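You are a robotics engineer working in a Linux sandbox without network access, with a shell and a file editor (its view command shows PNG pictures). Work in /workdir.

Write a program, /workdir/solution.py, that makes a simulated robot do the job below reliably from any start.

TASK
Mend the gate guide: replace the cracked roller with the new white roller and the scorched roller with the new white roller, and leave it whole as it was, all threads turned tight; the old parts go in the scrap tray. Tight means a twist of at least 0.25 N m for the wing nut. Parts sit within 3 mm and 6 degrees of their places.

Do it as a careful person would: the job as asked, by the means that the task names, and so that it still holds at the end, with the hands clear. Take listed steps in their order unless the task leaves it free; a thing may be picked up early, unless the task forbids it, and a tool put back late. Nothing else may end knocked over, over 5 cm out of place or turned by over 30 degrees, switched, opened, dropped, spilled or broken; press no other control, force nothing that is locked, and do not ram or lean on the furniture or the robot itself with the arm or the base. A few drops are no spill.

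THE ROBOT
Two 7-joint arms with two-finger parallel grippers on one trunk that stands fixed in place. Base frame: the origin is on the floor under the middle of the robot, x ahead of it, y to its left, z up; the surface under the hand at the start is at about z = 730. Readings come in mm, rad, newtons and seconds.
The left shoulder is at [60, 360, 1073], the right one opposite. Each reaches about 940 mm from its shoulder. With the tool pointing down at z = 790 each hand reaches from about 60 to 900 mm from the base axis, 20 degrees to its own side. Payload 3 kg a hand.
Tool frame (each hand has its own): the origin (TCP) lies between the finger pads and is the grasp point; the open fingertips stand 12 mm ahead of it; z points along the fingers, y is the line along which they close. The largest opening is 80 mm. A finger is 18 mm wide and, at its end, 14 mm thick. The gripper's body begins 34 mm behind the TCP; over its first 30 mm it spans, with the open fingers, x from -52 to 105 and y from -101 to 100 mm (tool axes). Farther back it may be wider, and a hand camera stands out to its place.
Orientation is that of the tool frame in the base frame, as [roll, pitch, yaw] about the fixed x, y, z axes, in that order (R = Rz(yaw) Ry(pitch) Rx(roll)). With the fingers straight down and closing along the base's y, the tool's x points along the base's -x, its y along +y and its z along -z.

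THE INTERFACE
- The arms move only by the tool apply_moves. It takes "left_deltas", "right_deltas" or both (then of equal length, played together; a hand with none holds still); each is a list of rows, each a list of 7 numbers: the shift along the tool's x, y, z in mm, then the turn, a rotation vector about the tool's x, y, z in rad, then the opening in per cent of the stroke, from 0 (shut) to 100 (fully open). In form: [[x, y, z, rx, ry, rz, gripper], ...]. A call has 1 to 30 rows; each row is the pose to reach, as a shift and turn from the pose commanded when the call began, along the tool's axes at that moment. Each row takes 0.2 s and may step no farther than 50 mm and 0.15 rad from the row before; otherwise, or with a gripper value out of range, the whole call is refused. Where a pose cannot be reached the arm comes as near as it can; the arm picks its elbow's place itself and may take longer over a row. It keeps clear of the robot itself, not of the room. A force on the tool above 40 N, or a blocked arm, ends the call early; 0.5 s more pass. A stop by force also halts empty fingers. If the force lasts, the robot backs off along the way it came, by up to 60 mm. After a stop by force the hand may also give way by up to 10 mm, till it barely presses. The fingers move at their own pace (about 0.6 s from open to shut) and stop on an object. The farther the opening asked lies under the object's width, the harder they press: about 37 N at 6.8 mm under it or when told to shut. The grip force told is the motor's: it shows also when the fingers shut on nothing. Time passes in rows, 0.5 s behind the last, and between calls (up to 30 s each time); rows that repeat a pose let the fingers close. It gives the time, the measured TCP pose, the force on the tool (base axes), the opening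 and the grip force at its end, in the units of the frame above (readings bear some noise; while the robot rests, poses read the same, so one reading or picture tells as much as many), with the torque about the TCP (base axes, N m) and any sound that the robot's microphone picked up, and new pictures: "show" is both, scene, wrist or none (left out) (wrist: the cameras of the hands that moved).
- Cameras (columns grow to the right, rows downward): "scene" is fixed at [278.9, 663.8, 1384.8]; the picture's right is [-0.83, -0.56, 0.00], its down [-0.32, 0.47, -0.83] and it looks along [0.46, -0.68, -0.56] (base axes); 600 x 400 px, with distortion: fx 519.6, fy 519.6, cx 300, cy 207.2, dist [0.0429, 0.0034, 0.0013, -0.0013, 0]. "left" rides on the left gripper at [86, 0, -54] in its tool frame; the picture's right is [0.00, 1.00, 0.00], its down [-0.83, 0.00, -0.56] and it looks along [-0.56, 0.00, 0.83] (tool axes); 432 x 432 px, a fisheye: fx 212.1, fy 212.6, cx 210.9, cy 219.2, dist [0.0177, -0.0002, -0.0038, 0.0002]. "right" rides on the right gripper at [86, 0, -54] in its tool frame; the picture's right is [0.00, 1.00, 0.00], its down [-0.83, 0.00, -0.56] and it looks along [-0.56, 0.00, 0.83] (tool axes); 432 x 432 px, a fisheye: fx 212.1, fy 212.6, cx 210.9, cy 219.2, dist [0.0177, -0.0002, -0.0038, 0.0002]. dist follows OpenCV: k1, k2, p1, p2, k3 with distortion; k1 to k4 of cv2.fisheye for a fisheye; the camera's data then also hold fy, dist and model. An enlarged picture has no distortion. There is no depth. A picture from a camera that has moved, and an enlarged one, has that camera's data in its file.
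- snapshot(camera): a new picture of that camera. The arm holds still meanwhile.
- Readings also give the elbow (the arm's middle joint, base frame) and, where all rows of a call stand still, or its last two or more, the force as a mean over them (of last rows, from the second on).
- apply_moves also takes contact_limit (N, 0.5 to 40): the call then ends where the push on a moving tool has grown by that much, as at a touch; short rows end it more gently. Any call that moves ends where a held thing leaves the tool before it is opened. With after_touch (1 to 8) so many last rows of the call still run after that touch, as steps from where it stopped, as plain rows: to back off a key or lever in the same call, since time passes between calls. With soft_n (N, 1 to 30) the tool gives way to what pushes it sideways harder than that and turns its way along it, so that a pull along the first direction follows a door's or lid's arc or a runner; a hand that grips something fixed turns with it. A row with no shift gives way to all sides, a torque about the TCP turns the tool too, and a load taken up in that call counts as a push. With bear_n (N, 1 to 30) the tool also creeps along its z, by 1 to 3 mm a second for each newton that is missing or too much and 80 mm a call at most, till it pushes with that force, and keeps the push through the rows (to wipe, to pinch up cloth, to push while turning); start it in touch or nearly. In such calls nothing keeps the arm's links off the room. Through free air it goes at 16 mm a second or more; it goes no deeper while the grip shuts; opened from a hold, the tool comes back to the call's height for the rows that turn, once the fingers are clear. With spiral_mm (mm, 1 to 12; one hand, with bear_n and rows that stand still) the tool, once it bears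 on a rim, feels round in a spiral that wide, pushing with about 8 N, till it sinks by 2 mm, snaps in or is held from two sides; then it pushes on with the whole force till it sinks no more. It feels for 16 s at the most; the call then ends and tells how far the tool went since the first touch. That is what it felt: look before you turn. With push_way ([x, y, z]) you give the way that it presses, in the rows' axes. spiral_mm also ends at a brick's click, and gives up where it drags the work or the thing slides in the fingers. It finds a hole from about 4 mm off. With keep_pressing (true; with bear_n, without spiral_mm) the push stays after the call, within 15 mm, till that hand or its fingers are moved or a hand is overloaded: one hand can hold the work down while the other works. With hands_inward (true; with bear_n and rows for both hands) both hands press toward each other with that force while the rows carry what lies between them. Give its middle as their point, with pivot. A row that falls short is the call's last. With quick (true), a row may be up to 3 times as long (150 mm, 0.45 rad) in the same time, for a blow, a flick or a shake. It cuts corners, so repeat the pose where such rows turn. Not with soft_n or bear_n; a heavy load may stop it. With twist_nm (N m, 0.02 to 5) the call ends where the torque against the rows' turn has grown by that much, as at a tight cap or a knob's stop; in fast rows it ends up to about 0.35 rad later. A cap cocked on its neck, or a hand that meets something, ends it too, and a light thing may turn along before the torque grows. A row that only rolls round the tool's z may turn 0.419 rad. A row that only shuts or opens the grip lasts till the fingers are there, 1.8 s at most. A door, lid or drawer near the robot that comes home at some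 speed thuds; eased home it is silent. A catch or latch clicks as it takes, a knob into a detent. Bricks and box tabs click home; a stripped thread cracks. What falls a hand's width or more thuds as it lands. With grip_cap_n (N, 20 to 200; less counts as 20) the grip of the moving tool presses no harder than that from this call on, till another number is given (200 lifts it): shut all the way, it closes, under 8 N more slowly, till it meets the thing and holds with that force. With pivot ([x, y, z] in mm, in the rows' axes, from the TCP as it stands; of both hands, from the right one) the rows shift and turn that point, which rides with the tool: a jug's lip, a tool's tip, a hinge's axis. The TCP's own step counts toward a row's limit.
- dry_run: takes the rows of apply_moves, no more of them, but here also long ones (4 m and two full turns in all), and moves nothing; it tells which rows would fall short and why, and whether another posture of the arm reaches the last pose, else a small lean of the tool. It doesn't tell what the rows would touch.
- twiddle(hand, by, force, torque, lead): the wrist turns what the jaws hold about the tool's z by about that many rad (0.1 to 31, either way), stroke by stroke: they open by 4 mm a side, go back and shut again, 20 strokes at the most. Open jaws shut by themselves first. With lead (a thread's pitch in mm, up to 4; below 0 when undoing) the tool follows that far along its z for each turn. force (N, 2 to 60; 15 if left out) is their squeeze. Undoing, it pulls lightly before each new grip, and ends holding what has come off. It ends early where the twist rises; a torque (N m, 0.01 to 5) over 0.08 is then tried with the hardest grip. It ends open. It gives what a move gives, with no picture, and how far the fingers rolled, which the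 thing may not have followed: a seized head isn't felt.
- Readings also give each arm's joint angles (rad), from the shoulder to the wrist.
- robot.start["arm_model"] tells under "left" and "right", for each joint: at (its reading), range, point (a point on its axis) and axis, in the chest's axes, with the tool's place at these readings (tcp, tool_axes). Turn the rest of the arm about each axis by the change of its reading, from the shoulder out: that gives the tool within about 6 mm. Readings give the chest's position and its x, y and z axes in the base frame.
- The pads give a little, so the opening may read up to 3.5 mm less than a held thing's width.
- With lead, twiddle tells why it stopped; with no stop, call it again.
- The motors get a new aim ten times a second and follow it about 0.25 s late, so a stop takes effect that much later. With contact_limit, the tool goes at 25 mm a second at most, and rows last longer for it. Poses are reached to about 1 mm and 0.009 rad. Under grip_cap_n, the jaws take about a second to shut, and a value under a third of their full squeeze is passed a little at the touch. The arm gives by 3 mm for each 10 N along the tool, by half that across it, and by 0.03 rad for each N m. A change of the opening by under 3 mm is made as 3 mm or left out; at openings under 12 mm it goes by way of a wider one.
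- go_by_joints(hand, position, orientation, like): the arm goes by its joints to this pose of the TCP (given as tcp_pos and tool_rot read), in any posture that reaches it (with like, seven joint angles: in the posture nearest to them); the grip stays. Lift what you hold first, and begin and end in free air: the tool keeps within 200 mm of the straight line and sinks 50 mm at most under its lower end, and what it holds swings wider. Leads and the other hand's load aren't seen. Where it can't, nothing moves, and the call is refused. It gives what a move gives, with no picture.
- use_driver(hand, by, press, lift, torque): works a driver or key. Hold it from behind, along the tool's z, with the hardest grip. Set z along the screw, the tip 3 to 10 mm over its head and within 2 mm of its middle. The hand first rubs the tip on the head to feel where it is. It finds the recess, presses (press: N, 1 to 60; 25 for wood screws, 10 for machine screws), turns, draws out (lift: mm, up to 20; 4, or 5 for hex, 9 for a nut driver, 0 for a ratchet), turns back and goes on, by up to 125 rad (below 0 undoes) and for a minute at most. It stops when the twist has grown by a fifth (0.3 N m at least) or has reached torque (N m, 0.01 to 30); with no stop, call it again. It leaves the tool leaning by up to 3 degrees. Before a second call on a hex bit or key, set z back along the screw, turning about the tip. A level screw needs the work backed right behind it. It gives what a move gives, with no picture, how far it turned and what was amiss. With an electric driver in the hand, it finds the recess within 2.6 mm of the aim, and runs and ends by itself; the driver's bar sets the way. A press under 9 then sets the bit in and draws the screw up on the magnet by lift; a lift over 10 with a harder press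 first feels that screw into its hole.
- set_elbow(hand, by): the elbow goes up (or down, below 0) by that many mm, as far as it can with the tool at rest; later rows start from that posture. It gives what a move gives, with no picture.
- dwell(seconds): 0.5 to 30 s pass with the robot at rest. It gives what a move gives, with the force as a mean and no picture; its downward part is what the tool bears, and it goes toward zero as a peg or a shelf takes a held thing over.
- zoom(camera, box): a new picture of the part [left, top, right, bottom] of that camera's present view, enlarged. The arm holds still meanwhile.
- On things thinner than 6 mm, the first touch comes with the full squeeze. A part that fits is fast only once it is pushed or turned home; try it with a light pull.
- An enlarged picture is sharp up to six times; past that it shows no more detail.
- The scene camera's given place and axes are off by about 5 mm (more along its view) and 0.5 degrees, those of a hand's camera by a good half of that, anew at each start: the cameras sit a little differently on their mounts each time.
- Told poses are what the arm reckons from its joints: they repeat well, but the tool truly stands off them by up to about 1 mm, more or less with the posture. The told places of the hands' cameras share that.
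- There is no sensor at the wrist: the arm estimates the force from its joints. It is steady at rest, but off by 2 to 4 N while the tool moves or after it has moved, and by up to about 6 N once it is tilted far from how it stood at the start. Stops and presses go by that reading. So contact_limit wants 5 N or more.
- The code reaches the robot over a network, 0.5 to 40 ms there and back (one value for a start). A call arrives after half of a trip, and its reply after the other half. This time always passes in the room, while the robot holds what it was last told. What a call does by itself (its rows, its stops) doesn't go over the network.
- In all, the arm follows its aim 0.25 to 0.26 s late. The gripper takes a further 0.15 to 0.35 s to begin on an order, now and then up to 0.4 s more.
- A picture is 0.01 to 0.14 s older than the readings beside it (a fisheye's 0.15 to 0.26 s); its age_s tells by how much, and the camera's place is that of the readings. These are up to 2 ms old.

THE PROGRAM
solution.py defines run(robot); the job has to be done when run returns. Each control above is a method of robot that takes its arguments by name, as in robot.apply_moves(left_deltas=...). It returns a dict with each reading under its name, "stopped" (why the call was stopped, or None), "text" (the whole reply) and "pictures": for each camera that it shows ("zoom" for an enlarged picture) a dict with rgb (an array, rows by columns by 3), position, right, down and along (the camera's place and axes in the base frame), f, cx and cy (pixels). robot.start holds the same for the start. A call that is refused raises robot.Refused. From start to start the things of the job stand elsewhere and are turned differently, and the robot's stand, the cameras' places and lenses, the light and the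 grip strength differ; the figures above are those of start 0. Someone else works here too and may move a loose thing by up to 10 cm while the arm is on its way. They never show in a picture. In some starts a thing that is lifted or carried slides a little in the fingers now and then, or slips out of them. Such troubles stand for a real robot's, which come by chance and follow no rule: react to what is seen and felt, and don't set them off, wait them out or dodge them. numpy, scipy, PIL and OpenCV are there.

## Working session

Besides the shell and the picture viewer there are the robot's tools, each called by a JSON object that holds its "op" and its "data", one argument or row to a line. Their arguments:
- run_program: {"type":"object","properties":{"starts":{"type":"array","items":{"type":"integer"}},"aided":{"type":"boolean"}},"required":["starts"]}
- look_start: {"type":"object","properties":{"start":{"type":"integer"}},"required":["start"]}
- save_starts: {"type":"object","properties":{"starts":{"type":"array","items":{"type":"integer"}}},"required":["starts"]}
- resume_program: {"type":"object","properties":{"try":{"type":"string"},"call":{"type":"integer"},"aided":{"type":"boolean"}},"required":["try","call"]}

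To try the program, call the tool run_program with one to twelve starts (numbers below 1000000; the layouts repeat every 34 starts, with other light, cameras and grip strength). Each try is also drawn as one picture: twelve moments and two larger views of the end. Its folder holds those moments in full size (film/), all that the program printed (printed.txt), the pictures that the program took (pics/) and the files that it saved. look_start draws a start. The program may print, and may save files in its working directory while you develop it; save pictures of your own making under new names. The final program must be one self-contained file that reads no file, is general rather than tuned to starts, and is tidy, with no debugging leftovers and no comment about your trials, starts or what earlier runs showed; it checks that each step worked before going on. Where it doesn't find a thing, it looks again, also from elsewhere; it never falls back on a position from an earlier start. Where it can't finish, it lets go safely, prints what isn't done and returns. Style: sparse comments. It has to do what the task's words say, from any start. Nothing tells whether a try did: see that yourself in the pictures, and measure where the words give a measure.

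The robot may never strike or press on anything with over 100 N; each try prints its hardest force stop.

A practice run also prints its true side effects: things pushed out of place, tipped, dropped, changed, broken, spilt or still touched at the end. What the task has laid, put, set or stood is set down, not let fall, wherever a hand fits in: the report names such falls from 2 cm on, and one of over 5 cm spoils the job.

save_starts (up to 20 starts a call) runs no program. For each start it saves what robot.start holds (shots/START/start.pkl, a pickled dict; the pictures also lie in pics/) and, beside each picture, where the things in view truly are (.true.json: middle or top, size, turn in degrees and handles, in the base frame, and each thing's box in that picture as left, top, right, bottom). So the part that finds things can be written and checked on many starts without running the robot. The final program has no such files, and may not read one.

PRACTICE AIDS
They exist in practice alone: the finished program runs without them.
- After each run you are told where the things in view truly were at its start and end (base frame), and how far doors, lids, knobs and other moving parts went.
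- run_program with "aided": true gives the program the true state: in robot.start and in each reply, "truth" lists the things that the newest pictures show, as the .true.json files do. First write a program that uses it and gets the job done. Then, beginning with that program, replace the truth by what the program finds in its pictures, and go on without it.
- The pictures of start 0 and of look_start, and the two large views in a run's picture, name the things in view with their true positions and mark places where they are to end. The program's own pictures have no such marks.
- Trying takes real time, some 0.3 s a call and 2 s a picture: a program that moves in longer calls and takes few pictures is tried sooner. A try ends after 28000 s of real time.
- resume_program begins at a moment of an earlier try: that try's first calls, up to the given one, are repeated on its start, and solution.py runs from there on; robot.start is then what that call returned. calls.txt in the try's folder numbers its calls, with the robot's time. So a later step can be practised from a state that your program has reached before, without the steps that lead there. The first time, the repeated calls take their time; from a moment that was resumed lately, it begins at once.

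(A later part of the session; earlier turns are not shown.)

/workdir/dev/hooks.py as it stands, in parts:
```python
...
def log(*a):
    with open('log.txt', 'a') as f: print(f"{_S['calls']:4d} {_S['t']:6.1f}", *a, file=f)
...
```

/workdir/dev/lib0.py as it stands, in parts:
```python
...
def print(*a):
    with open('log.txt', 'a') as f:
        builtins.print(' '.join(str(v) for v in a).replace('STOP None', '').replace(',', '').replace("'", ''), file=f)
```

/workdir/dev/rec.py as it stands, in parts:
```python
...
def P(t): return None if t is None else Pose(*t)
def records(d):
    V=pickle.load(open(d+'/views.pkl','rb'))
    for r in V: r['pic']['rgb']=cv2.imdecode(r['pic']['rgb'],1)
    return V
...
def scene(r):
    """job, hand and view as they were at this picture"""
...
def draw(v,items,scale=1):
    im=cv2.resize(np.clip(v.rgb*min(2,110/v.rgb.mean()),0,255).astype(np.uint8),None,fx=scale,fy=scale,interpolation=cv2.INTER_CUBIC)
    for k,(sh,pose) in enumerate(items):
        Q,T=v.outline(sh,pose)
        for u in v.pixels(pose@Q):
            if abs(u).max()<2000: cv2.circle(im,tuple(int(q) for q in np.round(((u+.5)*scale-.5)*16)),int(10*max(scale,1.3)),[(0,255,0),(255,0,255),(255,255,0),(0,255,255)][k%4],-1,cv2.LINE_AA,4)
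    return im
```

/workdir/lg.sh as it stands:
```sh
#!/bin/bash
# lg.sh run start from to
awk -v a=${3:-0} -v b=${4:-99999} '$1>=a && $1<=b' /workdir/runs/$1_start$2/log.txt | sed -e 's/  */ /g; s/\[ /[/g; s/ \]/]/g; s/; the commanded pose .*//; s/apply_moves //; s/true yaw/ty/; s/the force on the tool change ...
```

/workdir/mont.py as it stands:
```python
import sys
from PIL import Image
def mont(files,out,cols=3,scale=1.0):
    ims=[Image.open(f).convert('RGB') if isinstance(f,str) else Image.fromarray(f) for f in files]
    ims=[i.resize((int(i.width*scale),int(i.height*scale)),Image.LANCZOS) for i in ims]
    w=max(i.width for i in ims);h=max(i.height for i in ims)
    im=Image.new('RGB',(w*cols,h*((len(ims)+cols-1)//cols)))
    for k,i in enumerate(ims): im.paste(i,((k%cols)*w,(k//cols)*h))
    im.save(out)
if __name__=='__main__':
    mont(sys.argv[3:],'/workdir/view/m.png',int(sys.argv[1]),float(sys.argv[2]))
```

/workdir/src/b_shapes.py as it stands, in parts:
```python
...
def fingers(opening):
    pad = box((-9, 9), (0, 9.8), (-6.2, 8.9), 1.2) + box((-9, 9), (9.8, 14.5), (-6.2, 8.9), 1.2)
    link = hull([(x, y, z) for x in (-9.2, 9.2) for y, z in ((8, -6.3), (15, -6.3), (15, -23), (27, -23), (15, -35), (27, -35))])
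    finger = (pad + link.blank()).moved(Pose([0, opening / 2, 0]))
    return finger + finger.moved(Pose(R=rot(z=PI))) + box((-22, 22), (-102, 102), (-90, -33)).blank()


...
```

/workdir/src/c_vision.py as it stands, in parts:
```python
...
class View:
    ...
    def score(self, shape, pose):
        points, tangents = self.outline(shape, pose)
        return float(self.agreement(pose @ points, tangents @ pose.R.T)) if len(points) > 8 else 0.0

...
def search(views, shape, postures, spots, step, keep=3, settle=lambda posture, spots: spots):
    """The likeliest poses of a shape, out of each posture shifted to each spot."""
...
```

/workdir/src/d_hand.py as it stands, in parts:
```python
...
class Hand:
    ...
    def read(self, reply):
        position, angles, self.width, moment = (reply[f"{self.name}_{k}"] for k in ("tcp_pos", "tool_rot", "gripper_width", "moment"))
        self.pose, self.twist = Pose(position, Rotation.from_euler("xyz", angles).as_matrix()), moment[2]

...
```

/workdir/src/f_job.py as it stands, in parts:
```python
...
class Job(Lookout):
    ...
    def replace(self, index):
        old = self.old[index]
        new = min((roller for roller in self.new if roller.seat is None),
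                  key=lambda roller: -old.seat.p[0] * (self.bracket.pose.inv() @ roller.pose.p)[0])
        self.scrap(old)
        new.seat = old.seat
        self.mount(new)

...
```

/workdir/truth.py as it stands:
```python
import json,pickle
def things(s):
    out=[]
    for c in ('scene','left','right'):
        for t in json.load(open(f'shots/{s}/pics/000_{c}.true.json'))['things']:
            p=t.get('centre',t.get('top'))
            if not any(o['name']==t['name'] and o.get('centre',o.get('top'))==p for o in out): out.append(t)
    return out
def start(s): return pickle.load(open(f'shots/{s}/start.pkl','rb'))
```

{"op": "run_program", "data": {
  "starts": [6,8,9,10,12,14,16,17,18,19,21,31],
  "aided": true
}}

```text
start 6: the program ran to its end; ended at 951 s after 472 calls; force stops 0; side effects: none; picture: runs/019_start6/film.png
truly, at the start (base frame, mm): guide bracket middle [670.0, -81.0, 794.0], turned -58.0 degrees; white roller middle [827.0, -15.0, 768.0], turned 105.0 degrees; white roller middle [759.0, -313.0, 768.0], turned -45.0 degrees; bridge bar middle [670.0, -81.0, 827.0], turned -58.0 degrees; wing nut middle [642.0, -37.0, 844.0], turned -58.0 degrees; wing nut middle [697.0, -125.0, 844.0], turned -58.0 degrees; cracked roller middle [642.0, -37.0, 794.0], turned -58.0 degrees; scorched roller middle [697.0, -125.0, 794.0], turned -58.0 degrees; scrap tray top [793.0, 280.0, 746.0], turned -90.0 degrees; scrap tray middle [793.0, 280.0, 756.0], turned -90.0 degrees; brown job board middle [713.0, 10.0, 736.0], turned -90.0 degrees
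truly, at the end (base frame, mm): guide bracket middle [668.0, -82.0, 794.0], turned -58.0 degrees; white roller middle [640.0, -38.0, 794.0], turned 82.0 degrees; white roller middle [696.0, -126.0, 794.0], turned -25.0 degrees; bridge bar middle [668.0, -81.0, 827.0], turned -58.0 degrees; wing nut middle [641.0, -38.0, 844.0], turned 0.0 degrees; wing nut middle [696.0, -126.0, 844.0], turned -9.0 degrees; cracked roller middle [793.0, 321.0, 772.0], turned 42.0 degrees; scorched roller middle [792.0, 242.0, 772.0], turned -71.0 degrees; scrap tray top [793.0, 280.0, 746.0], turned -90.0 degrees; cloth middle [552.0, -561.0, 741.0], its own corners [[579.0, -601.0, 731.0], [613.0, -502.0, 731.0], [476.0, -480.0, 731.0], [487.0, -621.0, 733.0]], 54% lying open
The gate guide is mended and the old rollers are in the scrap tray.

start 8: the program ran to its end; ended at 886 s after 442 calls; force stops 0; side effects: none; picture: runs/019_start8/film.png
truly, at the start (base frame, mm): guide bracket middle [731.0, 87.0, 794.0], turned -113.0 degrees; white roller middle [769.0, -116.0, 768.0], turned 175.0 degrees; white roller middle [815.0, -224.0, 768.0], turned -68.0 degrees; bridge bar middle [731.0, 87.0, 827.0], turned -113.0 degrees; wing nut middle [751.0, 135.0, 844.0], turned -113.0 degrees; wing nut middle [711.0, 39.0, 844.0], turned -113.0 degrees; cracked roller middle [751.0, 135.0, 794.0], turned -113.0 degrees; scorched roller middle [711.0, 39.0, 794.0], turned -113.0 degrees; scrap tray top [839.0, 367.0, 746.0], turned -90.0 degrees
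truly, at the end (base frame, mm): guide bracket middle [732.0, 87.0, 794.0], turned -113.0 degrees; white roller middle [751.0, 135.0, 794.0], turned 175.0 degrees; white roller middle [711.0, 39.0, 794.0], turned -51.0 degrees; bridge bar middle [731.0, 87.0, 827.0], turned -113.0 degrees; wing nut middle [752.0, 135.0, 844.0], turned 129.0 degrees; wing nut middle [711.0, 39.0, 844.0], turned -53.0 degrees; cracked roller middle [824.0, 408.0, 772.0], turned -87.0 degrees; scorched roller middle [822.0, 326.0, 772.0], turned -92.0 degrees; scrap tray top [839.0, 367.0, 746.0], turned -90.0 degrees; cloth middle [602.0, -511.0, 741.0], its own corners [[629.0, -551.0, 731.0], [663.0, -452.0, 731.0], [526.0, -430.0, 731.0], [537.0, -571.0, 733.0]], 54% lying open
The gate guide is mended and the old rollers are in the scrap tray.

start 9: the program ran to its end; ended at 952 s after 471 calls; force stops 0; side effects: none; picture: runs/019_start9/film.png
truly, at the start (base frame, mm): guide bracket middle [702.0, -39.0, 794.0], turned -120.0 degrees; white roller middle [677.0, -234.0, 768.0], turned -61.0 degrees; white roller middle [850.0, -301.0, 768.0], turned -16.0 degrees; bridge bar middle [702.0, -39.0, 827.0], turned -120.0 degrees; wing nut middle [728.0, 7.0, 844.0], turned -120.0 degrees; wing nut middle [676.0, -84.0, 844.0], turned -120.0 degrees; cracked roller middle [728.0, 7.0, 794.0], turned -120.0 degrees; scorched roller middle [676.0, -84.0, 794.0], turned -120.0 degrees; scrap tray top [791.0, 209.0, 746.0], turned -90.0 degrees; brown job board middle [711.0, -61.0, 736.0], turned -90.0 degrees
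truly, at the end (base frame, mm): guide bracket middle [702.0, -38.0, 794.0], turned -119.0 degrees; white roller middle [677.0, -84.0, 794.0], turned -52.0 degrees; white roller middle [728.0, 7.0, 794.0], turned 14.0 degrees; bridge bar middle [702.0, -39.0, 827.0], turned -120.0 degrees; wing nut middle [728.0, 7.0, 844.0], turned 124.0 degrees; wing nut middle [677.0, -84.0, 844.0], turned 117.0 degrees; cracked roller middle [792.0, 252.0, 772.0], turned -100.0 degrees; scorched roller middle [792.0, 170.0, 772.0], turned -135.0 degrees; scrap tray top [791.0, 209.0, 746.0], turned -90.0 degrees; cloth middle [552.0, -611.0, 741.0], its own corners [[579.0, -651.0, 731.0], [613.0, -552.0, 731.0], [476.0, -530.0, 731.0], [487.0, -671.0, 733.0]], 54% lying open
The gate guide is mended and the old rollers are in the scrap tray.

start 10: the program ran to its end; ended at 972 s after 468 calls; force stops 0; side effects: none; picture: runs/019_start10/film.png
truly, at the start (base frame, mm): guide bracket middle [682.0, -276.0, 794.0], turned -67.0 degrees; white roller middle [755.0, -34.0, 768.0], turned -72.0 degrees; white roller middle [733.0, -421.0, 768.0], turned -170.0 degrees; bridge bar middle [682.0, -276.0, 827.0], turned -67.0 degrees; wing nut middle [662.0, -228.0, 844.0], turned -67.0 degrees; wing nut middle [702.0, -324.0, 844.0], turned -67.0 degrees; cracked roller middle [662.0, -228.0, 794.0], turned -67.0 degrees; scorched roller middle [702.0, -324.0, 794.0], turned -67.0 degrees; scrap tray top [782.0, 168.0, 746.0], turned -89.0 degrees; cloth middle [552.0, -661.0, 741.0], its own corners [[579.0, -701.0, 731.0], [613.0, -602.0, 731.0], [476.0, -580.0, 731.0], [487.0, -721.0, 733.0]], 54% lying open; brown job board middle [707.0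, -103.0, 736.0], turned -89.0 degrees
truly, at the end (base frame, mm): guide bracket middle [671.0, -284.0, 794.0], turned -66.0 degrees; white roller middle [649.0, -236.0, 794.0], turned -93.0 degrees; white roller middle [692.0, -331.0, 794.0], turned -153.0 degrees; bridge bar middle [670.0, -283.0, 827.0], turned -66.0 degrees; wing nut middle [649.0, -236.0, 844.0], turned -13.0 degrees; wing nut middle [692.0, -331.0, 844.0], turned -28.0 degrees; cracked roller middle [781.0, 211.0, 772.0], turned -75.0 degrees; scorched roller middle [779.0, 125.0, 772.0], turned -54.0 degrees; scrap tray top [782.0, 168.0, 746.0], turned -89.0 degrees; cloth middle [552.0, -661.0, 741.0], its own corners [[579.0, -701.0, 731.0], [613.0, -602.0, 731.0], [476.0, -580.0, 731.0], [487.0, -721.0, 733.0]], 54% lying open
The gate guide is mended and the old rollers are in the scrap tray.

start 12: the program ran to its end; ended at 1041 s after 518 calls; force stops 0; side effects: none; picture: runs/019_start12/film.png
truly, at the start (base frame, mm): guide bracket middle [835.0, 172.0, 794.0], turned -93.0 degrees; white roller middle [727.0, 148.0, 768.0], turned 26.0 degrees; white roller middle [781.0, -202.0, 768.0], turned 132.0 degrees; bridge bar middle [835.0, 172.0, 827.0], turned -93.0 degrees; wing nut middle [838.0, 224.0, 844.0], turned -93.0 degrees; wing nut middle [832.0, 120.0, 844.0], turned -93.0 degrees; cracked roller middle [838.0, 224.0, 794.0], turned -93.0 degrees; scorched roller middle [832.0, 120.0, 794.0], turned -93.0 degrees; scrap tray top [843.0, 380.0, 746.0], turned -90.0 degrees; scrap tray middle [843.0, 380.0, 756.0], turned -90.0 degrees
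truly, at the end (base frame, mm): guide bracket middle [834.0, 171.0, 794.0], turned -94.0 degrees; white roller middle [837.0, 223.0, 794.0], turned 30.0 degrees; white roller middle [831.0, 120.0, 794.0], turned 149.0 degrees; bridge bar middle [835.0, 171.0, 827.0], turned -93.0 degrees; wing nut middle [838.0, 223.0, 844.0], turned -39.0 degrees; wing nut middle [831.0, 119.0, 844.0], turned -45.0 degrees; cracked roller middle [845.0, 423.0, 772.0], turned -72.0 degrees; scorched roller middle [844.0, 341.0, 772.0], turned -122.0 degrees; scrap tray top [843.0, 380.0, 746.0], turned -90.0 degrees; cloth middle [602.0, -461.0, 741.0], its own corners [[629.0, -501.0, 731.0], [663.0, -402.0, 731.0], [526.0, -380.0, 731.0], [537.0, -521.0, 733.0]], 54% lying open
The gate guide is mended and the old rollers are in the scrap tray.

start 14: the program ran to its end; ended at 873 s after 441 calls; force stops 0; side effects: none; picture: runs/019_start14/film.png
truly, at the start (base frame, mm): guide bracket middle [652.0, -54.0, 794.0], turned -108.0 degrees; white roller middle [885.0, -164.0, 768.0], turned -149.0 degrees; white roller middle [824.0, -333.0, 768.0], turned 94.0 degrees; bridge bar middle [652.0, -54.0, 827.0], turned -108.0 degrees; wing nut middle [668.0, -4.0, 844.0], turned -108.0 degrees; wing nut middle [635.0, -103.0, 844.0], turned -108.0 degrees; cracked roller middle [668.0, -4.0, 794.0], turned -108.0 degrees; scorched roller middle [635.0, -103.0, 794.0], turned -108.0 degrees; scrap tray top [780.0, 205.0, 746.0], turned -85.0 degrees; scrap tray middle [780.0, 205.0, 756.0], turned -85.0 degrees
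truly, at the end (base frame, mm): guide bracket middle [649.0, -53.0, 794.0], turned -108.0 degrees; white roller middle [666.0, -3.0, 794.0], turned -139.0 degrees; white roller middle [633.0, -103.0, 794.0], turned 113.0 degrees; bridge bar middle [648.0, -53.0, 827.0], turned -108.0 degrees; wing nut middle [666.0, -4.0, 844.0], turned 5.0 degrees; wing nut middle [633.0, -102.0, 844.0], turned -2.0 degrees; cracked roller middle [778.0, 247.0, 772.0], turned -84.0 degrees; scorched roller middle [785.0, 165.0, 772.0], turned -91.0 degrees; scrap tray top [780.0, 205.0, 746.0], turned -85.0 degrees; cloth middle [602.0, -661.0, 741.0], its own corners [[629.0, -701.0, 731.0], [663.0, -602.0, 731.0], [526.0, -580.0, 731.0], [537.0, -721.0, 733.0]], 54% lying open
The gate guide is mended and the old rollers are in the scrap tray.

start 16: the program ran to its end; ended at 999 s after 487 calls; force stops 0; side effects: none; picture: runs/019_start16/film.png
truly, at the start (base frame, mm): guide bracket middle [674.0, 9.0, 794.0], turned -114.0 degrees; white roller middle [791.0, -61.0, 768.0], turned 169.0 degrees; white roller middle [790.0, -316.0, 768.0], turned -53.0 degrees; bridge bar middle [674.0, 9.0, 827.0], turned -114.0 degrees; wing nut middle [695.0, 56.0, 844.0], turned -114.0 degrees; wing nut middle [652.0, -39.0, 844.0], turned -114.0 degrees; cracked roller middle [695.0, 56.0, 794.0], turned -114.0 degrees; scorched roller middle [652.0, -39.0, 794.0], turned -114.0 degrees; scrap tray top [832.0, 248.0, 746.0], turned -91.0 degrees; scrap tray middle [832.0, 248.0, 756.0], turned -91.0 degrees; brown job board middle [748.0, -21.0, 736.0], turned -91.0 degrees
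truly, at the end (base frame, mm): guide bracket middle [675.0, 4.0, 794.0], turned -114.0 degrees; white roller middle [696.0, 51.0, 794.0], turned -175.0 degrees; white roller middle [654.0, -43.0, 794.0], turned -28.0 degrees; bridge bar middle [675.0, 4.0, 827.0], turned -114.0 degrees; wing nut middle [695.0, 52.0, 844.0], turned 6.0 degrees; wing nut middle [654.0, -44.0, 844.0], turned 118.0 degrees; cracked roller middle [820.0, 291.0, 772.0], turned -96.0 degrees; scorched roller middle [815.0, 208.0, 772.0], turned -114.0 degrees; scrap tray top [832.0, 248.0, 746.0], turned -91.0 degrees; cloth middle [602.0, -611.0, 741.0], its own corners [[629.0, -651.0, 731.0], [663.0, -552.0, 731.0], [526.0, -530.0, 731.0], [537.0, -671.0, 733.0]], 54% lying open
the bridge bar slipped out of the fingers
the white roller slipped out of the fingers
The gate guide is mended and the old rollers are in the scrap tray.

start 17: the program ran to its end; ended at 990 s after 469 calls; force stops 0; side effects: none; picture: runs/019_start17/film.png
truly, at the start (base frame, mm): guide bracket middle [757.0, -169.0, 794.0], turned -78.0 degrees; white roller middle [853.0, 25.0, 768.0], turned -132.0 degrees; white roller middle [917.0, -269.0, 768.0], turned 57.0 degrees; bridge bar middle [757.0, -169.0, 827.0], turned -78.0 degrees; wing nut middle [746.0, -118.0, 844.0], turned -78.0 degrees; wing nut middle [767.0, -220.0, 844.0], turned -78.0 degrees; cracked roller middle [746.0, -118.0, 794.0], turned -78.0 degrees; scorched roller middle [767.0, -220.0, 794.0], turned -78.0 degrees; scrap tray top [835.0, 299.0, 746.0], turned -89.0 degrees; brown job board middle [758.0, 28.0, 736.0], turned -89.0 degrees; scrap tray middle [835.0, 299.0, 756.0], turned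 -89.0 degrees
truly, at the end (base frame, mm): guide bracket middle [749.0, -173.0, 794.0], turned -78.0 degrees; white roller middle [739.0, -123.0, 794.0], turned -138.0 degrees; white roller middle [760.0, -224.0, 794.0], turned 57.0 degrees; bridge bar middle [749.0, -173.0, 827.0], turned -79.0 degrees; wing nut middle [739.0, -122.0, 844.0], turned 166.0 degrees; wing nut middle [760.0, -224.0, 844.0], turned -15.0 degrees; cracked roller middle [834.0, 341.0, 772.0], turned -107.0 degrees; scorched roller middle [816.0, 259.0, 772.0], turned -6.0 degrees; scrap tray top [835.0, 299.0, 746.0], turned -89.0 degrees; cloth middle [602.0, -561.0, 741.0], its own corners [[629.0, -601.0, 731.0], [663.0, -502.0, 731.0], [526.0, -480.0, 731.0], [537.0, -621.0, 733.0]], 54% lying open
The gate guide is mended and the old rollers are in the scrap tray.

start 18: the program ran to its end; ended at 991 s after 493 calls; force stops 0; side effects: none; picture: runs/019_start18/film.png
truly, at the start (base frame, mm): guide bracket middle [676.0, -13.0, 794.0], turned -35.0 degrees; white roller middle [862.0, 12.0, 768.0], turned 67.0 degrees; white roller middle [787.0, -198.0, 768.0], turned 37.0 degrees; bridge bar middle [676.0, -13.0, 827.0], turned -35.0 degrees; wing nut middle [633.0, 17.0, 844.0], turned -35.0 degrees; wing nut middle [718.0, -43.0, 844.0], turned -35.0 degrees; cracked roller middle [633.0, 17.0, 794.0], turned -35.0 degrees; scorched roller middle [718.0, -43.0, 794.0], turned -35.0 degrees; scrap tray top [793.0, 330.0, 746.0], turned -90.0 degrees; scrap tray middle [793.0, 330.0, 756.0], turned -90.0 degrees
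truly, at the end (base frame, mm): guide bracket middle [675.0, -14.0, 794.0], turned -35.0 degrees; white roller middle [632.0, 17.0, 794.0], turned 51.0 degrees; white roller middle [717.0, -44.0, 794.0], turned 48.0 degrees; bridge bar middle [674.0, -14.0, 827.0], turned -35.0 degrees; wing nut middle [633.0, 16.0, 844.0], turned -60.0 degrees; wing nut middle [718.0, -44.0, 844.0], turned -64.0 degrees; cracked roller middle [794.0, 372.0, 772.0], turned 2.0 degrees; scorched roller middle [792.0, 291.0, 772.0], turned -51.0 degrees; scrap tray top [793.0, 330.0, 746.0], turned -90.0 degrees; cloth middle [552.0, -511.0, 741.0], its own corners [[579.0, -551.0, 731.0], [613.0, -452.0, 731.0], [476.0, -430.0, 731.0], [487.0, -571.0, 733.0]], 54% lying open
the bridge bar slipped out of the fingers
the wing nut slipped out of the fingers
The gate guide is mended and the old rollers are in the scrap tray.

start 19: the program ran to its end; ended at 929 s after 449 calls; force stops 0; side effects: none; picture: runs/019_start19/film.png
truly, at the start (base frame, mm): guide bracket middle [674.0, -11.0, 794.0], turned -58.0 degrees; white roller middle [863.0, -182.0, 768.0], turned -102.0 degrees; white roller middle [775.0, -229.0, 768.0], turned -37.0 degrees; bridge bar middle [674.0, -11.0, 827.0], turned -58.0 degrees; wing nut middle [646.0, 33.0, 844.0], turned -58.0 degrees; wing nut middle [702.0, -55.0, 844.0], turned -58.0 degrees; cracked roller middle [646.0, 33.0, 794.0], turned -58.0 degrees; scorched roller middle [702.0, -55.0, 794.0], turned -58.0 degrees; scrap tray top [787.0, 271.0, 746.0], turned -91.0 degrees; scrap tray middle [787.0, 271.0, 756.0], turned -91.0 degrees
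truly, at the end (base frame, mm): guide bracket middle [675.0, -10.0, 794.0], turned -58.0 degrees; white roller middle [702.0, -54.0, 794.0], turned -76.0 degrees; white roller middle [647.0, 33.0, 794.0], turned -17.0 degrees; bridge bar middle [675.0, -10.0, 827.0], turned -58.0 degrees; wing nut middle [647.0, 34.0, 844.0], turned -179.0 degrees; wing nut middle [702.0, -54.0, 844.0], turned 119.0 degrees; cracked roller middle [788.0, 313.0, 772.0], turned -35.0 degrees; scorched roller middle [788.0, 232.0, 772.0], turned -71.0 degrees; scrap tray top [787.0, 271.0, 746.0], turned -91.0 degrees; cloth middle [552.0, -561.0, 741.0], its own corners [[579.0, -601.0, 731.0], [613.0, -502.0, 731.0], [476.0, -480.0, 731.0], [487.0, -621.0, 733.0]], 54% lying open
the wing nut slipped out of the fingers
The gate guide is mended and the old rollers are in the scrap tray.

start 21: the program ran to its end; ended at 885 s after 440 calls; force stops 0; side effects: none; picture: runs/019_start21/film.png
truly, at the start (base frame, mm): guide bracket middle [789.0, 88.0, 794.0], turned -80.0 degrees; white roller middle [678.0, -83.0, 768.0], turned 62.0 degrees; white roller middle [846.0, -223.0, 768.0], turned 39.0 degrees; bridge bar middle [789.0, 88.0, 827.0], turned -80.0 degrees; wing nut middle [780.0, 139.0, 844.0], turned -80.0 degrees; wing nut middle [798.0, 37.0, 844.0], turned -80.0 degrees; cracked roller middle [780.0, 139.0, 794.0], turned -80.0 degrees; scorched roller middle [798.0, 37.0, 794.0], turned -80.0 degrees; scrap tray top [783.0, 330.0, 746.0], turned -89.0 degrees; cloth middle [552.0, -511.0, 741.0], its own corners [[579.0, -551.0, 731.0], [613.0, -452.0, 731.0], [476.0, -430.0, 731.0], [487.0, -571.0, 733.0]], 54% lying open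; brown job board middle [706.0, 59.0, 736.0], turned -89.0 degrees
truly, at the end (base frame, mm): guide bracket middle [789.0, 88.0, 794.0], turned -80.0 degrees; white roller middle [780.0, 140.0, 794.0], turned 74.0 degrees; white roller middle [798.0, 36.0, 794.0], turned 51.0 degrees; bridge bar middle [789.0, 88.0, 827.0], turned -80.0 degrees; wing nut middle [780.0, 139.0, 844.0], turned -48.0 degrees; wing nut middle [798.0, 37.0, 844.0], turned 133.0 degrees; cracked roller middle [784.0, 373.0, 772.0], turned -59.0 degrees; scorched roller middle [785.0, 291.0, 772.0], turned -111.0 degrees; scrap tray top [783.0, 330.0, 746.0], turned -89.0 degrees; cloth middle [552.0, -511.0, 741.0], its own corners [[579.0, -551.0, 731.0], [613.0, -452.0, 731.0], [476.0, -430.0, 731.0], [487.0, -571.0, 733.0]], 54% lying open; scrap tray middle [783.0, 330.0, 756.0], turned -89.0 degrees
The gate guide is mended and the old rollers are in the scrap tray.

start 31: the program ran to its end; ended at 993 s after 488 calls; force stops 0; side effects: none; picture: runs/019_start31/film.png
truly, at the start (base frame, mm): guide bracket middle [751.0, -252.0, 794.0], turned -79.0 degrees; white roller middle [862.0, 33.0, 768.0], turned -6.0 degrees; white roller middle [888.0, -187.0, 768.0], turned 127.0 degrees; bridge bar middle [751.0, -252.0, 827.0], turned -79.0 degrees; wing nut middle [741.0, -201.0, 844.0], turned -79.0 degrees; wing nut middle [762.0, -303.0, 844.0], turned -79.0 degrees; cracked roller middle [741.0, -201.0, 794.0], turned -79.0 degrees; scorched roller middle [762.0, -303.0, 794.0], turned -79.0 degrees; scrap tray top [794.0, 322.0, 746.0], turned -86.0 degrees; brown job board middle [732.0, 47.0, 736.0], turned -86.0 degrees; scrap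 tray middle [794.0, 322.0, 756.0], turned -86.0 degrees; cloth middle [602.0, -511.0, 741.0], its own corners [[629.0, -551.0, 731.0], [663.0, -452.0, 731.0], [526.0, -430.0, 731.0], [537.0, -571.0, 733.0]], 54% lying open
truly, at the end (base frame, mm): guide bracket middle [751.0, -254.0, 794.0], turned -79.0 degrees; white roller middle [741.0, -203.0, 794.0], turned -20.0 degrees; white roller middle [761.0, -305.0, 794.0], turned 113.0 degrees; bridge bar middle [751.0, -254.0, 827.0], turned -79.0 degrees; wing nut middle [741.0, -203.0, 844.0], turned 164.0 degrees; wing nut middle [761.0, -305.0, 844.0], turned -24.0 degrees; cracked roller middle [792.0, 364.0, 772.0], turned -104.0 degrees; scorched roller middle [797.0, 282.0, 772.0], turned -95.0 degrees; scrap tray top [794.0, 321.0, 746.0], turned -86.0 degrees; cloth middle [602.0, -511.0, 741.0], its own corners [[629.0, -551.0, 731.0], [663.0, -452.0, 731.0], [526.0, -430.0, 731.0], [537.0, -571.0, 733.0]], 54% lying open
the bridge bar slipped out of the fingers
the old roller slipped out of the fingers
The gate guide is mended and the old rollers are in the scrap tray.
```

```bash
cd /workdir && cat > dev/summ.py <<'E'
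import sys,glob,re,numpy as np
for d in sorted(glob.glob(f'/workdir/runs/{sys.argv[1]}_start*'),key=lambda d:int(d.split('start')[-1])):
    L=open(d+'/log.txt').read().split('\n');o=[];step=-1;b=None;b0=None;low={}
    for l in L:
        w=l.split()
        if len(w)<3: continue
        m=re.search(r'(brack|calib) .* bracket \[([^\]]*)\] yaw (\S+)',l)
        if m: b=np.array([*map(float,m.group(2).split()[:2]),float(m.group(3))])
        if w[2] in('STEP','END'):
            if b0 is not None and abs(b-b0).max()>2.2: o.append(f'drift{np.round(b-b0).astype(int).tolist()}')
            b0=b;step+=1;o.append(f'|{step}')
        if w[2]=='calib': o.append('fl%.1f'%(float(m.group(2).split()[2])-794)+('' if ' -52.0 ' in l else '!SORT')+('' if 'True' in l else '!FALSE'))
        if w[2]=='lower' and float(w[4])>1.9: o.append(f'{w[0]}:short{w[4]}')
        if w[2] in('FEEL','HUNT','CRASH','DROP'): o.append(f'{w[0]}:{w[2]}-{w[4] if len(w)>4 else w[3]}')
        if w[2]=='station': o.append('st')
        if w[2]=='pick': o.append('pickFalse' if w[3]=='False' else 'p')
        if w[2]=='unscrew': o.append('u')
        if w[2]=='tight': o.append(w[3][0]+w[5]+':'+','.join(l.split('[')[1].strip(']').split(', ')[-2:]))
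        if w[2] in('sight','brack') and w[5]=='True': low[w[7]]=min(low.get(w[7],1),float(w[6]))
        if w[2]=='load':
            low['load']=min(low.get('load',1),float(w[5]))
            s=re.findall(r'\[([^\]]*)\]',l);p,r=(np.array(x.split(),float) for x in s[:2])
            if abs(p).max()>3 or abs(r).max()>5: o.append(f'{w[0]}:slid{np.round(p).astype(int).tolist()}{np.round(r).astype(int).tolist()}'.replace(' ',''))
        if w[2]=='!' and not any(k in l for k in('torque grew','changed by as much','sank and bears')): o.append(f'{w[0]}:!'+l.split('):')[-1][:30].strip().replace(' ','_'))
    print(d.split('start')[-1],' '.join(o),' '.join(f'{k[:3]}{v:.2f}' for k,v in low.items() if v<.6))
E
python3 dev/summ.py 019
```

```text
6 |0 fl-2.5 fl0.0 |1 u p |2 u p |3 p 171:short3.9 177:short3.9 183:short3.9 |4 p 205:short3.2 216:HUNT-roller st p |5 p 264:short3.1 p |6 p |7 p T-0.07:0.44,0.69 |8 p T-0.14:0.29,0.59 |9 |10 
8 |0 fl-0.3 fl2.1 |1 u p |2 u p |3 p |4 p p 212:short2.3 214:FEEL--1.5 |5 p p |6 p drift[1, 2, 0] |7 p T-0.06:0.53,0.68 |8 p T-0.14:0.42,0.48 |9 |10 
9 |0 fl0.6 fl0.0 |1 u p drift[-1, 2, 0] |2 u p |3 p |4 p p |5 p p |6 p |7 p pickFalse 308:HUNT-nut st p T0.12:0.59,0.77 |8 p T0.11:0.64,0.74 |9 |10 
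10 |0 fl0.2 fl0.1 |1 u p |2 u p |3 p |4 p p 215:short19.7 216:!216__486.6____!_apply_moves_t 216:FEEL-0.8 p drift[-6, -6, 4] |5 p p 283:short54.8 285:FEEL-0.8 drift[-4, -2, -2] |6 p |7 p T0.09:0.6,0.7 |8 p T0.12:0.68,0.7 |9 |10 
12 |0 fl-0.8 fl1.0 |1 u p |2 u p |3 p |4 p p |5 p p 258:short58.3 260:FEEL-48.5 267:short55.3 269:FEEL-42.8 276:short61.6 278:FEEL-50.1 285:short51.6 287:FEEL-45.5 p pickFalse 314:HUNT-roller st p |6 p |7 p T0.05:0.6,0.63 |8 p T0.01:0.47,0.68 |9 |10 win0.58
14 |0 fl0.6 fl-0.3 |1 u p |2 u p |3 p |4 p p |5 p p |6 p |7 p T-0.23:0.31,0.45 |8 p T-0.20:0.37,0.34 |9 |10 win0.49 loa0.58
16 |0 fl0.2 fl0.5 |1 u p |2 u p drift[2, -1, 0] |3 p 166:!the_held_thing_left_the_tool; p |4 p p 230:!the_held_thing_left_the_tool; p |5 p p 299:short52.2 300:!300__626.7____!_apply_moves_t 300:FEEL-0.3 drift[0, -5, 1] |6 p |7 p T0.10:0.68,0.71 |8 p T0.04:0.76,0.72 drift[3, -1, 0] |9 |10 
17 |0 fl0.0 fl1.0 |1 u p |2 u p |3 p |4 p p |5 p p p 282:short36.1 283:!283__608.8____!_apply_moves_t 283:FEEL--0.5 drift[-2, -3, -2] |6 p |7 p 328:short2.9 330:FEEL--0.4 T-0.13:0.48,0.5 drift[-3, -1, 1] |8 p 398:short2.8 400:FEEL--0.8 T-0.07:0.47,0.53 |9 |10 
18 |0 fl0.1 fl1.2 |1 u p |2 u p |3 p |4 p p |5 p p |6 p 277:!the_held_thing_left_the_tool; p 301:short16.6 |7 p T0.02:0.53,0.68 |8 p 399:!the_held_thing_left_the_tool; p T-0.03:0.54,0.66 |9 |10 
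19 |0 fl0.0 fl0.3 |1 u p |2 u p 142:!the_held_thing_left_the_tool; 149:HUNT-nut st |3 p |4 p p |5 p p |6 p |7 p T0.09:0.69,0.68 |8 p T-0.08:0.49,0.45 |9 |10 
21 |0 fl0.1 fl0.7 |1 u p |2 u p |3 p |4 p p |5 p p drift[-1, -3, 0] |6 p drift[1, 2, 0] |7 p T-0.07:0.48,0.61 |8 p T-0.08:0.44,0.53 |9 |10 win0.58 loa0.59
31 |0 fl0.6 fl0.5 |1 u p |2 u p |3 p 166:!the_held_thing_left_the_tool; |4 p p |5 p p 252:!the_held_thing_left_the_tool; 259:HUNT-roller st p p |6 p |7 p 393:!the_held_thing_left_the_tool; T-0.01:0.67,0.68 |8 p T-0.03:0.51,0.58 |9 |10 win0.58 loa0.49 old0.53
```

```bash
cd /workdir && f(){ echo "== $1"; W=$4 ./lg.sh 019 $1 $2 $3 | grep -v "stopped in row .*: F" | sed 's/ yaw [-0-9.]* tilt/ t/; s/ ty [-0-9.]* tilt/ t/; s/white roller/WR/g; s/wing nut/N/g'; }; f 6 12 20; f 10 205 262; f 12 236 335
```

```text
== 6
 12 30.4 calib v5 left True 0.78 [-2.4 2.5 -2.7] [-0.28, -0.13, -0.06] -52.0 bracket [669.4 -79.7 791.5] t 0.0 | ERR [-0.6 1.3 -2.5] t 0
 20 46.8 calib v9 right True 0.85 [3. -3.7 -2.5] [-0.13, -0.19, 0.01] -52.0 bracket [668.7 -81.4 794.] t 0.0 | ERR [-1.3 -0.4 -0.] t 0
 20 46.8 STEP take off the first N cpu 16
 20 46.8 unscrew
== 10
 207 457.5 lower short -0.3 off [-0.3 0.8 -0.3] w 61.8 stretch 682 None
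 211 464.7 brack v43 right True 0.89 bracket [679.2 -276.5 794.1] t 0.1 | ERR [-1.8 -0.5 0.1] t 0
 212 464.7 load v44 True 0.71 w 38.9 slid [-0.1 0.8 -0.9] [-0.1 -1.3 -0.] WR [658.2 -226.9 893.7] t 1.3 | ERR [-1.8 -0.9 0.7] t 0
 215 472.2 lower short 19.7 off [0.7 0.4 19.7] w 38.9 stretch 532 WR
 216 486.6 ! the right tool went since the first touch: [-9.2, -6.5, -0.2]
 216 486.6 FEEL short 0.8 off [-8.6 -6.5 0.8] w 38.9
 222 493.2 sight v46 right True 0.78 WR [650.1 -234.5 794.4] t 0.1 | ERR [-1.9 -0.5 0.4] t 0
 227 500.7 sight v48 right True 0.78 WR [650.1 -234.8 795.] t 0.6 | ERR [-1.9 -0.8 1.] t 0
 227 500.7 pick right WR 39.5 [650.2 -235. 818.5] [0.5 0.3 11.7] stretch 518 cost 3.3 to bracket
 230 509.3 lower short 0.5 off [0.2 0.2 0.5] w 62.1 stretch 518 None
 234 514.2 brack v49 right True 0.89 bracket [673.8 -281.3 794.1] t 0.1 | ERR [-1.2 -0.3 0.1] t 0
 235 514.2 load v50 True 0.69 w 38.9 slid [-0. 0.2 -0.9] [0.5 0.3 0.] WR [658.5 -228.7 894.9] t 0.9 | ERR [-2.5 -0.7 0.9] t 3
 237 521.7 lower short 1.3 off [-0. -0. 1.3] w 38.9 stretch 519 WR
 240 524.9 brack v51 right True 0.84 bracket [673.5 -281.3 794.1] t 0.1 | ERR [-1.5 -0.3 0.1] t 0
 244 527.5 sight v53 right True 0.80 WR [650.1 -234.6 794.6] t 0.1 | ERR [-1.9 -0.6 0.6] t 0
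 244 527.5 STEP replace the scorched roller cpu 38
 246 536.8 brack v54 right True 0.74 bracket [671.7 -280. 794.1] t 0.1 | ERR [-3.3 1. 0.1] t 0
 250 539.1 sight v56 right True 0.75 old roller [696.8 -327.5 793.8] t 1.6 | ERR [-2.2 0.5 -0.2] t 0
 250 539.1 pick right old roller 39.5 [696.2 -327.3 817.3] [23. -28.2 41.4] stretch 479 cost 5.5 to scrap tray
 253 547.4 lower short -0.5 off [-0.5 -0.9 -0.5] w 62.1 stretch 479 None
 257 560.4 sight v57 right True 0.81 scrap tray [779. 165.4 756.1] t 0.1 | ERR [-3. -2.6 0.1] t 0
 259 562.4 load v58 True 0.72 w 39.2 slid [-1.8 -0.4 0.3] [-0.5 0.6 0.1] old roller [783.4 129.5 834.2] t 1.2 | ERR [-0.6 -0.5 0.2] t 2
 261 567.1 lower short 0.5 off [-0. 0.5 0.5] w 39.2 stretch 694 old roller
== 12
 241 498.3 sight v54 left True 0.75 old roller [844.1 341.5 773.1] t 0.1 | ERR [0.1 0.5 1.1] t 0
 247 509.1 sight v56 right True 0.86 WR [779.6 -201.5 767.7] t 0.0 | ERR [-1.4 0.5 -0.3] t 0
 247 509.1 pick right WR 39.5 [779.5 -201.5 791.2] [9. -34.4 14.6] stretch 569 cost 11.1 to bracket
 250 517.8 lower short -0.4 off [0.3 0.4 -0.4] w 62.0 stretch 569 None
 254 524.9 brack v57 right True 0.78 bracket [833.1 171.7 793.2] t 0.1 | ERR [-1.9 -0.3 -0.8] t 0
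 255 524.9 load v58 True 0.85 w 39.1 slid [-1.5 0.3 1.] [-0.5 1.5 0.] WR [826.3 119.2 892.5] t 12.8 | ERR [-0.7 0.2 -0.5] t 14
 258 530.7 lower short 58.3 off [0.6 0.5 58.3] w 39.1 stretch 709 WR
 259 537.0 ! the right tool went since the first touch: [1.9, 1.2, -6.6] | stopped in row 3: it sank and bears again, or is held from two sides
 260 538.3 FEEL short 48.5 off [2.5 1.9 48.5] w 39.1
 263 541.8 brack v59 right True 0.78 bracket [833.1 171.3 793.2] t 0.1 | ERR [-1.9 -0.7 -0.8] t 0
 264 541.8 load v60 True 0.83 w 39.1 slid [0. -0.2 -0.3] [0.1 0.5 -0.1] WR [825.2 116.7 892.9] t 9.8 | ERR [-0.8 -0.3 -0.1] t 10
 267 547.8 lower short 55.3 off [1.2 -0. 55.3] w 39.1 stretch 709 WR
 268 552.1 ! the right tool went since the first touch: [2.8, 2.3, -10.8] | stopped in row 3: it sank and bears again, or is held from two sides
 269 553.4 FEEL short 42.8 off [4. 2.5 42.8] w 39.1
 272 556.9 brack v61 right True 0.80 bracket [832.4 171.2 793.2] t 0.1 | ERR [-2.6 -0.8 -0.8] t 0
 273 556.9 load v62 True 0.83 w 39.1 slid [0. 0. -0.] [-0. -0. -0.] WR [825.5 117.7 892.6] t 10.1 | ERR [-0.5 0.7 -0.4] t 11
 276 562.5 lower short 61.6 off [1.4 0.1 61.6] w 39.1 stretch 708 WR
 277 569.6 ! the right tool went since the first touch: [1.8, 1.0, -5.8] | stopped in row 3: it sank and bears again, or is held from two sides
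 278 570.9 FEEL short 50.1 off [3.2 1.4 50.1] w 39.1
 281 574.4 brack v63 right True 0.79 bracket [831.9 170.8 793.2] t 0.1 | ERR [-2.1 -0.2 -0.8] t 0
 282 574.4 load v64 True 0.82 w 39.1 slid [-0. -0. -0.] [-0. -1.2 -0.] WR [824.8 117.3 892.5] t 11.1 | ERR [-1.2 0.3 -0.5] t 12
 285 580.3 lower short 51.6 off [1.2 0. 51.6] w 39.1 stretch 709 WR
 286 583.8 ! the right tool went since the first touch: [1.4, 0.9, -5.7] | stopped in row 3: it sank and bears again, or is held from two sides
 287 585.1 FEEL short 45.5 off [2.3 0.7 45.5] w 39.1
 290 590.2 load v65 True 0.79 w 39.1 slid [0. -0. -0.2] [-0.3 0.7 0.] WR [625.4 -49.1 827.8] t 0.5 | ERR [-0.6 0.9 -0.2] t 1
 292 594.8 lower short 0.9 off [-0.1 -0.4 0.9] w 39.1 stretch 480 WR
 298 600.6 sight v67 right True 0.81 WR [624.9 -49.7 767.9] t 0.1 | ERR [-2.1 0.3 -0.1] t 0
 304 613.2 sight v69 left True 0.82 WR [626.5 -49.4 769.] t 0.2 | ERR [-0.5 0.6 1.] t 0
 304 613.2 pick left WR 39.5 [626.5 -49.4 792.5] [-6.3 -10.4 -31.2] stretch 577 cost 2.7 to bracket
 307 621.9 lower short -0.3 off [-0.2 -0.5 -0.3] w 62.0 stretch 577 None
 310 627.1 pick False
 314 629.4 sight v71 left False 0.04 WR [626.5 -49.4 769.] t 0.2 | ERR [-58.5 16.6 1.] t 0
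 314 629.4 HUNT WR cpu 44
 319 641.7 station v73 3 [626.5 -49.4 762.] 11 [[685.0, -66.0, 768.0], 0]
 323 655.1 HUNTED v75 0.83 cpu 52 WR [684. -65.6 767.9] t 0.1 | ERR [-1. 0.4 -0.1] t 0
 329 667.6 sight v77 left True 0.77 WR [684.8 -65.7 769.6] t 0.1 | ERR [-0.2 0.3 1.6] t 0
 329 667.6 pick left WR 39.5 [684.8 -65.7 793.1] [-8.6 -13.6 -32.5] stretch 623 cost 2.8 to bracket
 332 675.2 lower short 0.7 off [0.1 0.4 0.7] w 62.0 stretch 623 None
```

```bash
cd /workdir && cat > dev/t_o.py <<'E'
exec(open('/workdir/dev/rec.py').read())
ims=[]
for s,k in ((6,5),(8,9),(9,9)):
    V=records(f'runs/019_start{s}')
    j,h,v=scene(V[k]);h.mount=P([r for r in V[10:] if r['hand']==h.name][0]['mount'])
    sh=fingers(v.opening);print(s,h.name,v.score(sh,v.tool),v.lens['f'],v.opening)
    ims.append(draw(v,[(sh,v.tool)],1500/v.rgb.shape[0])[520:980])
cv2.imwrite('view/m.png',np.vstack(ims)[...,::-1])
E
python3 dev/t_o.py
```

```text
6 left 0.5908699855628348 255.9 80.0
8 left 0.5820537133993433 255.9 80.0
9 right 0.5655231829846178 254.4 80.1
```

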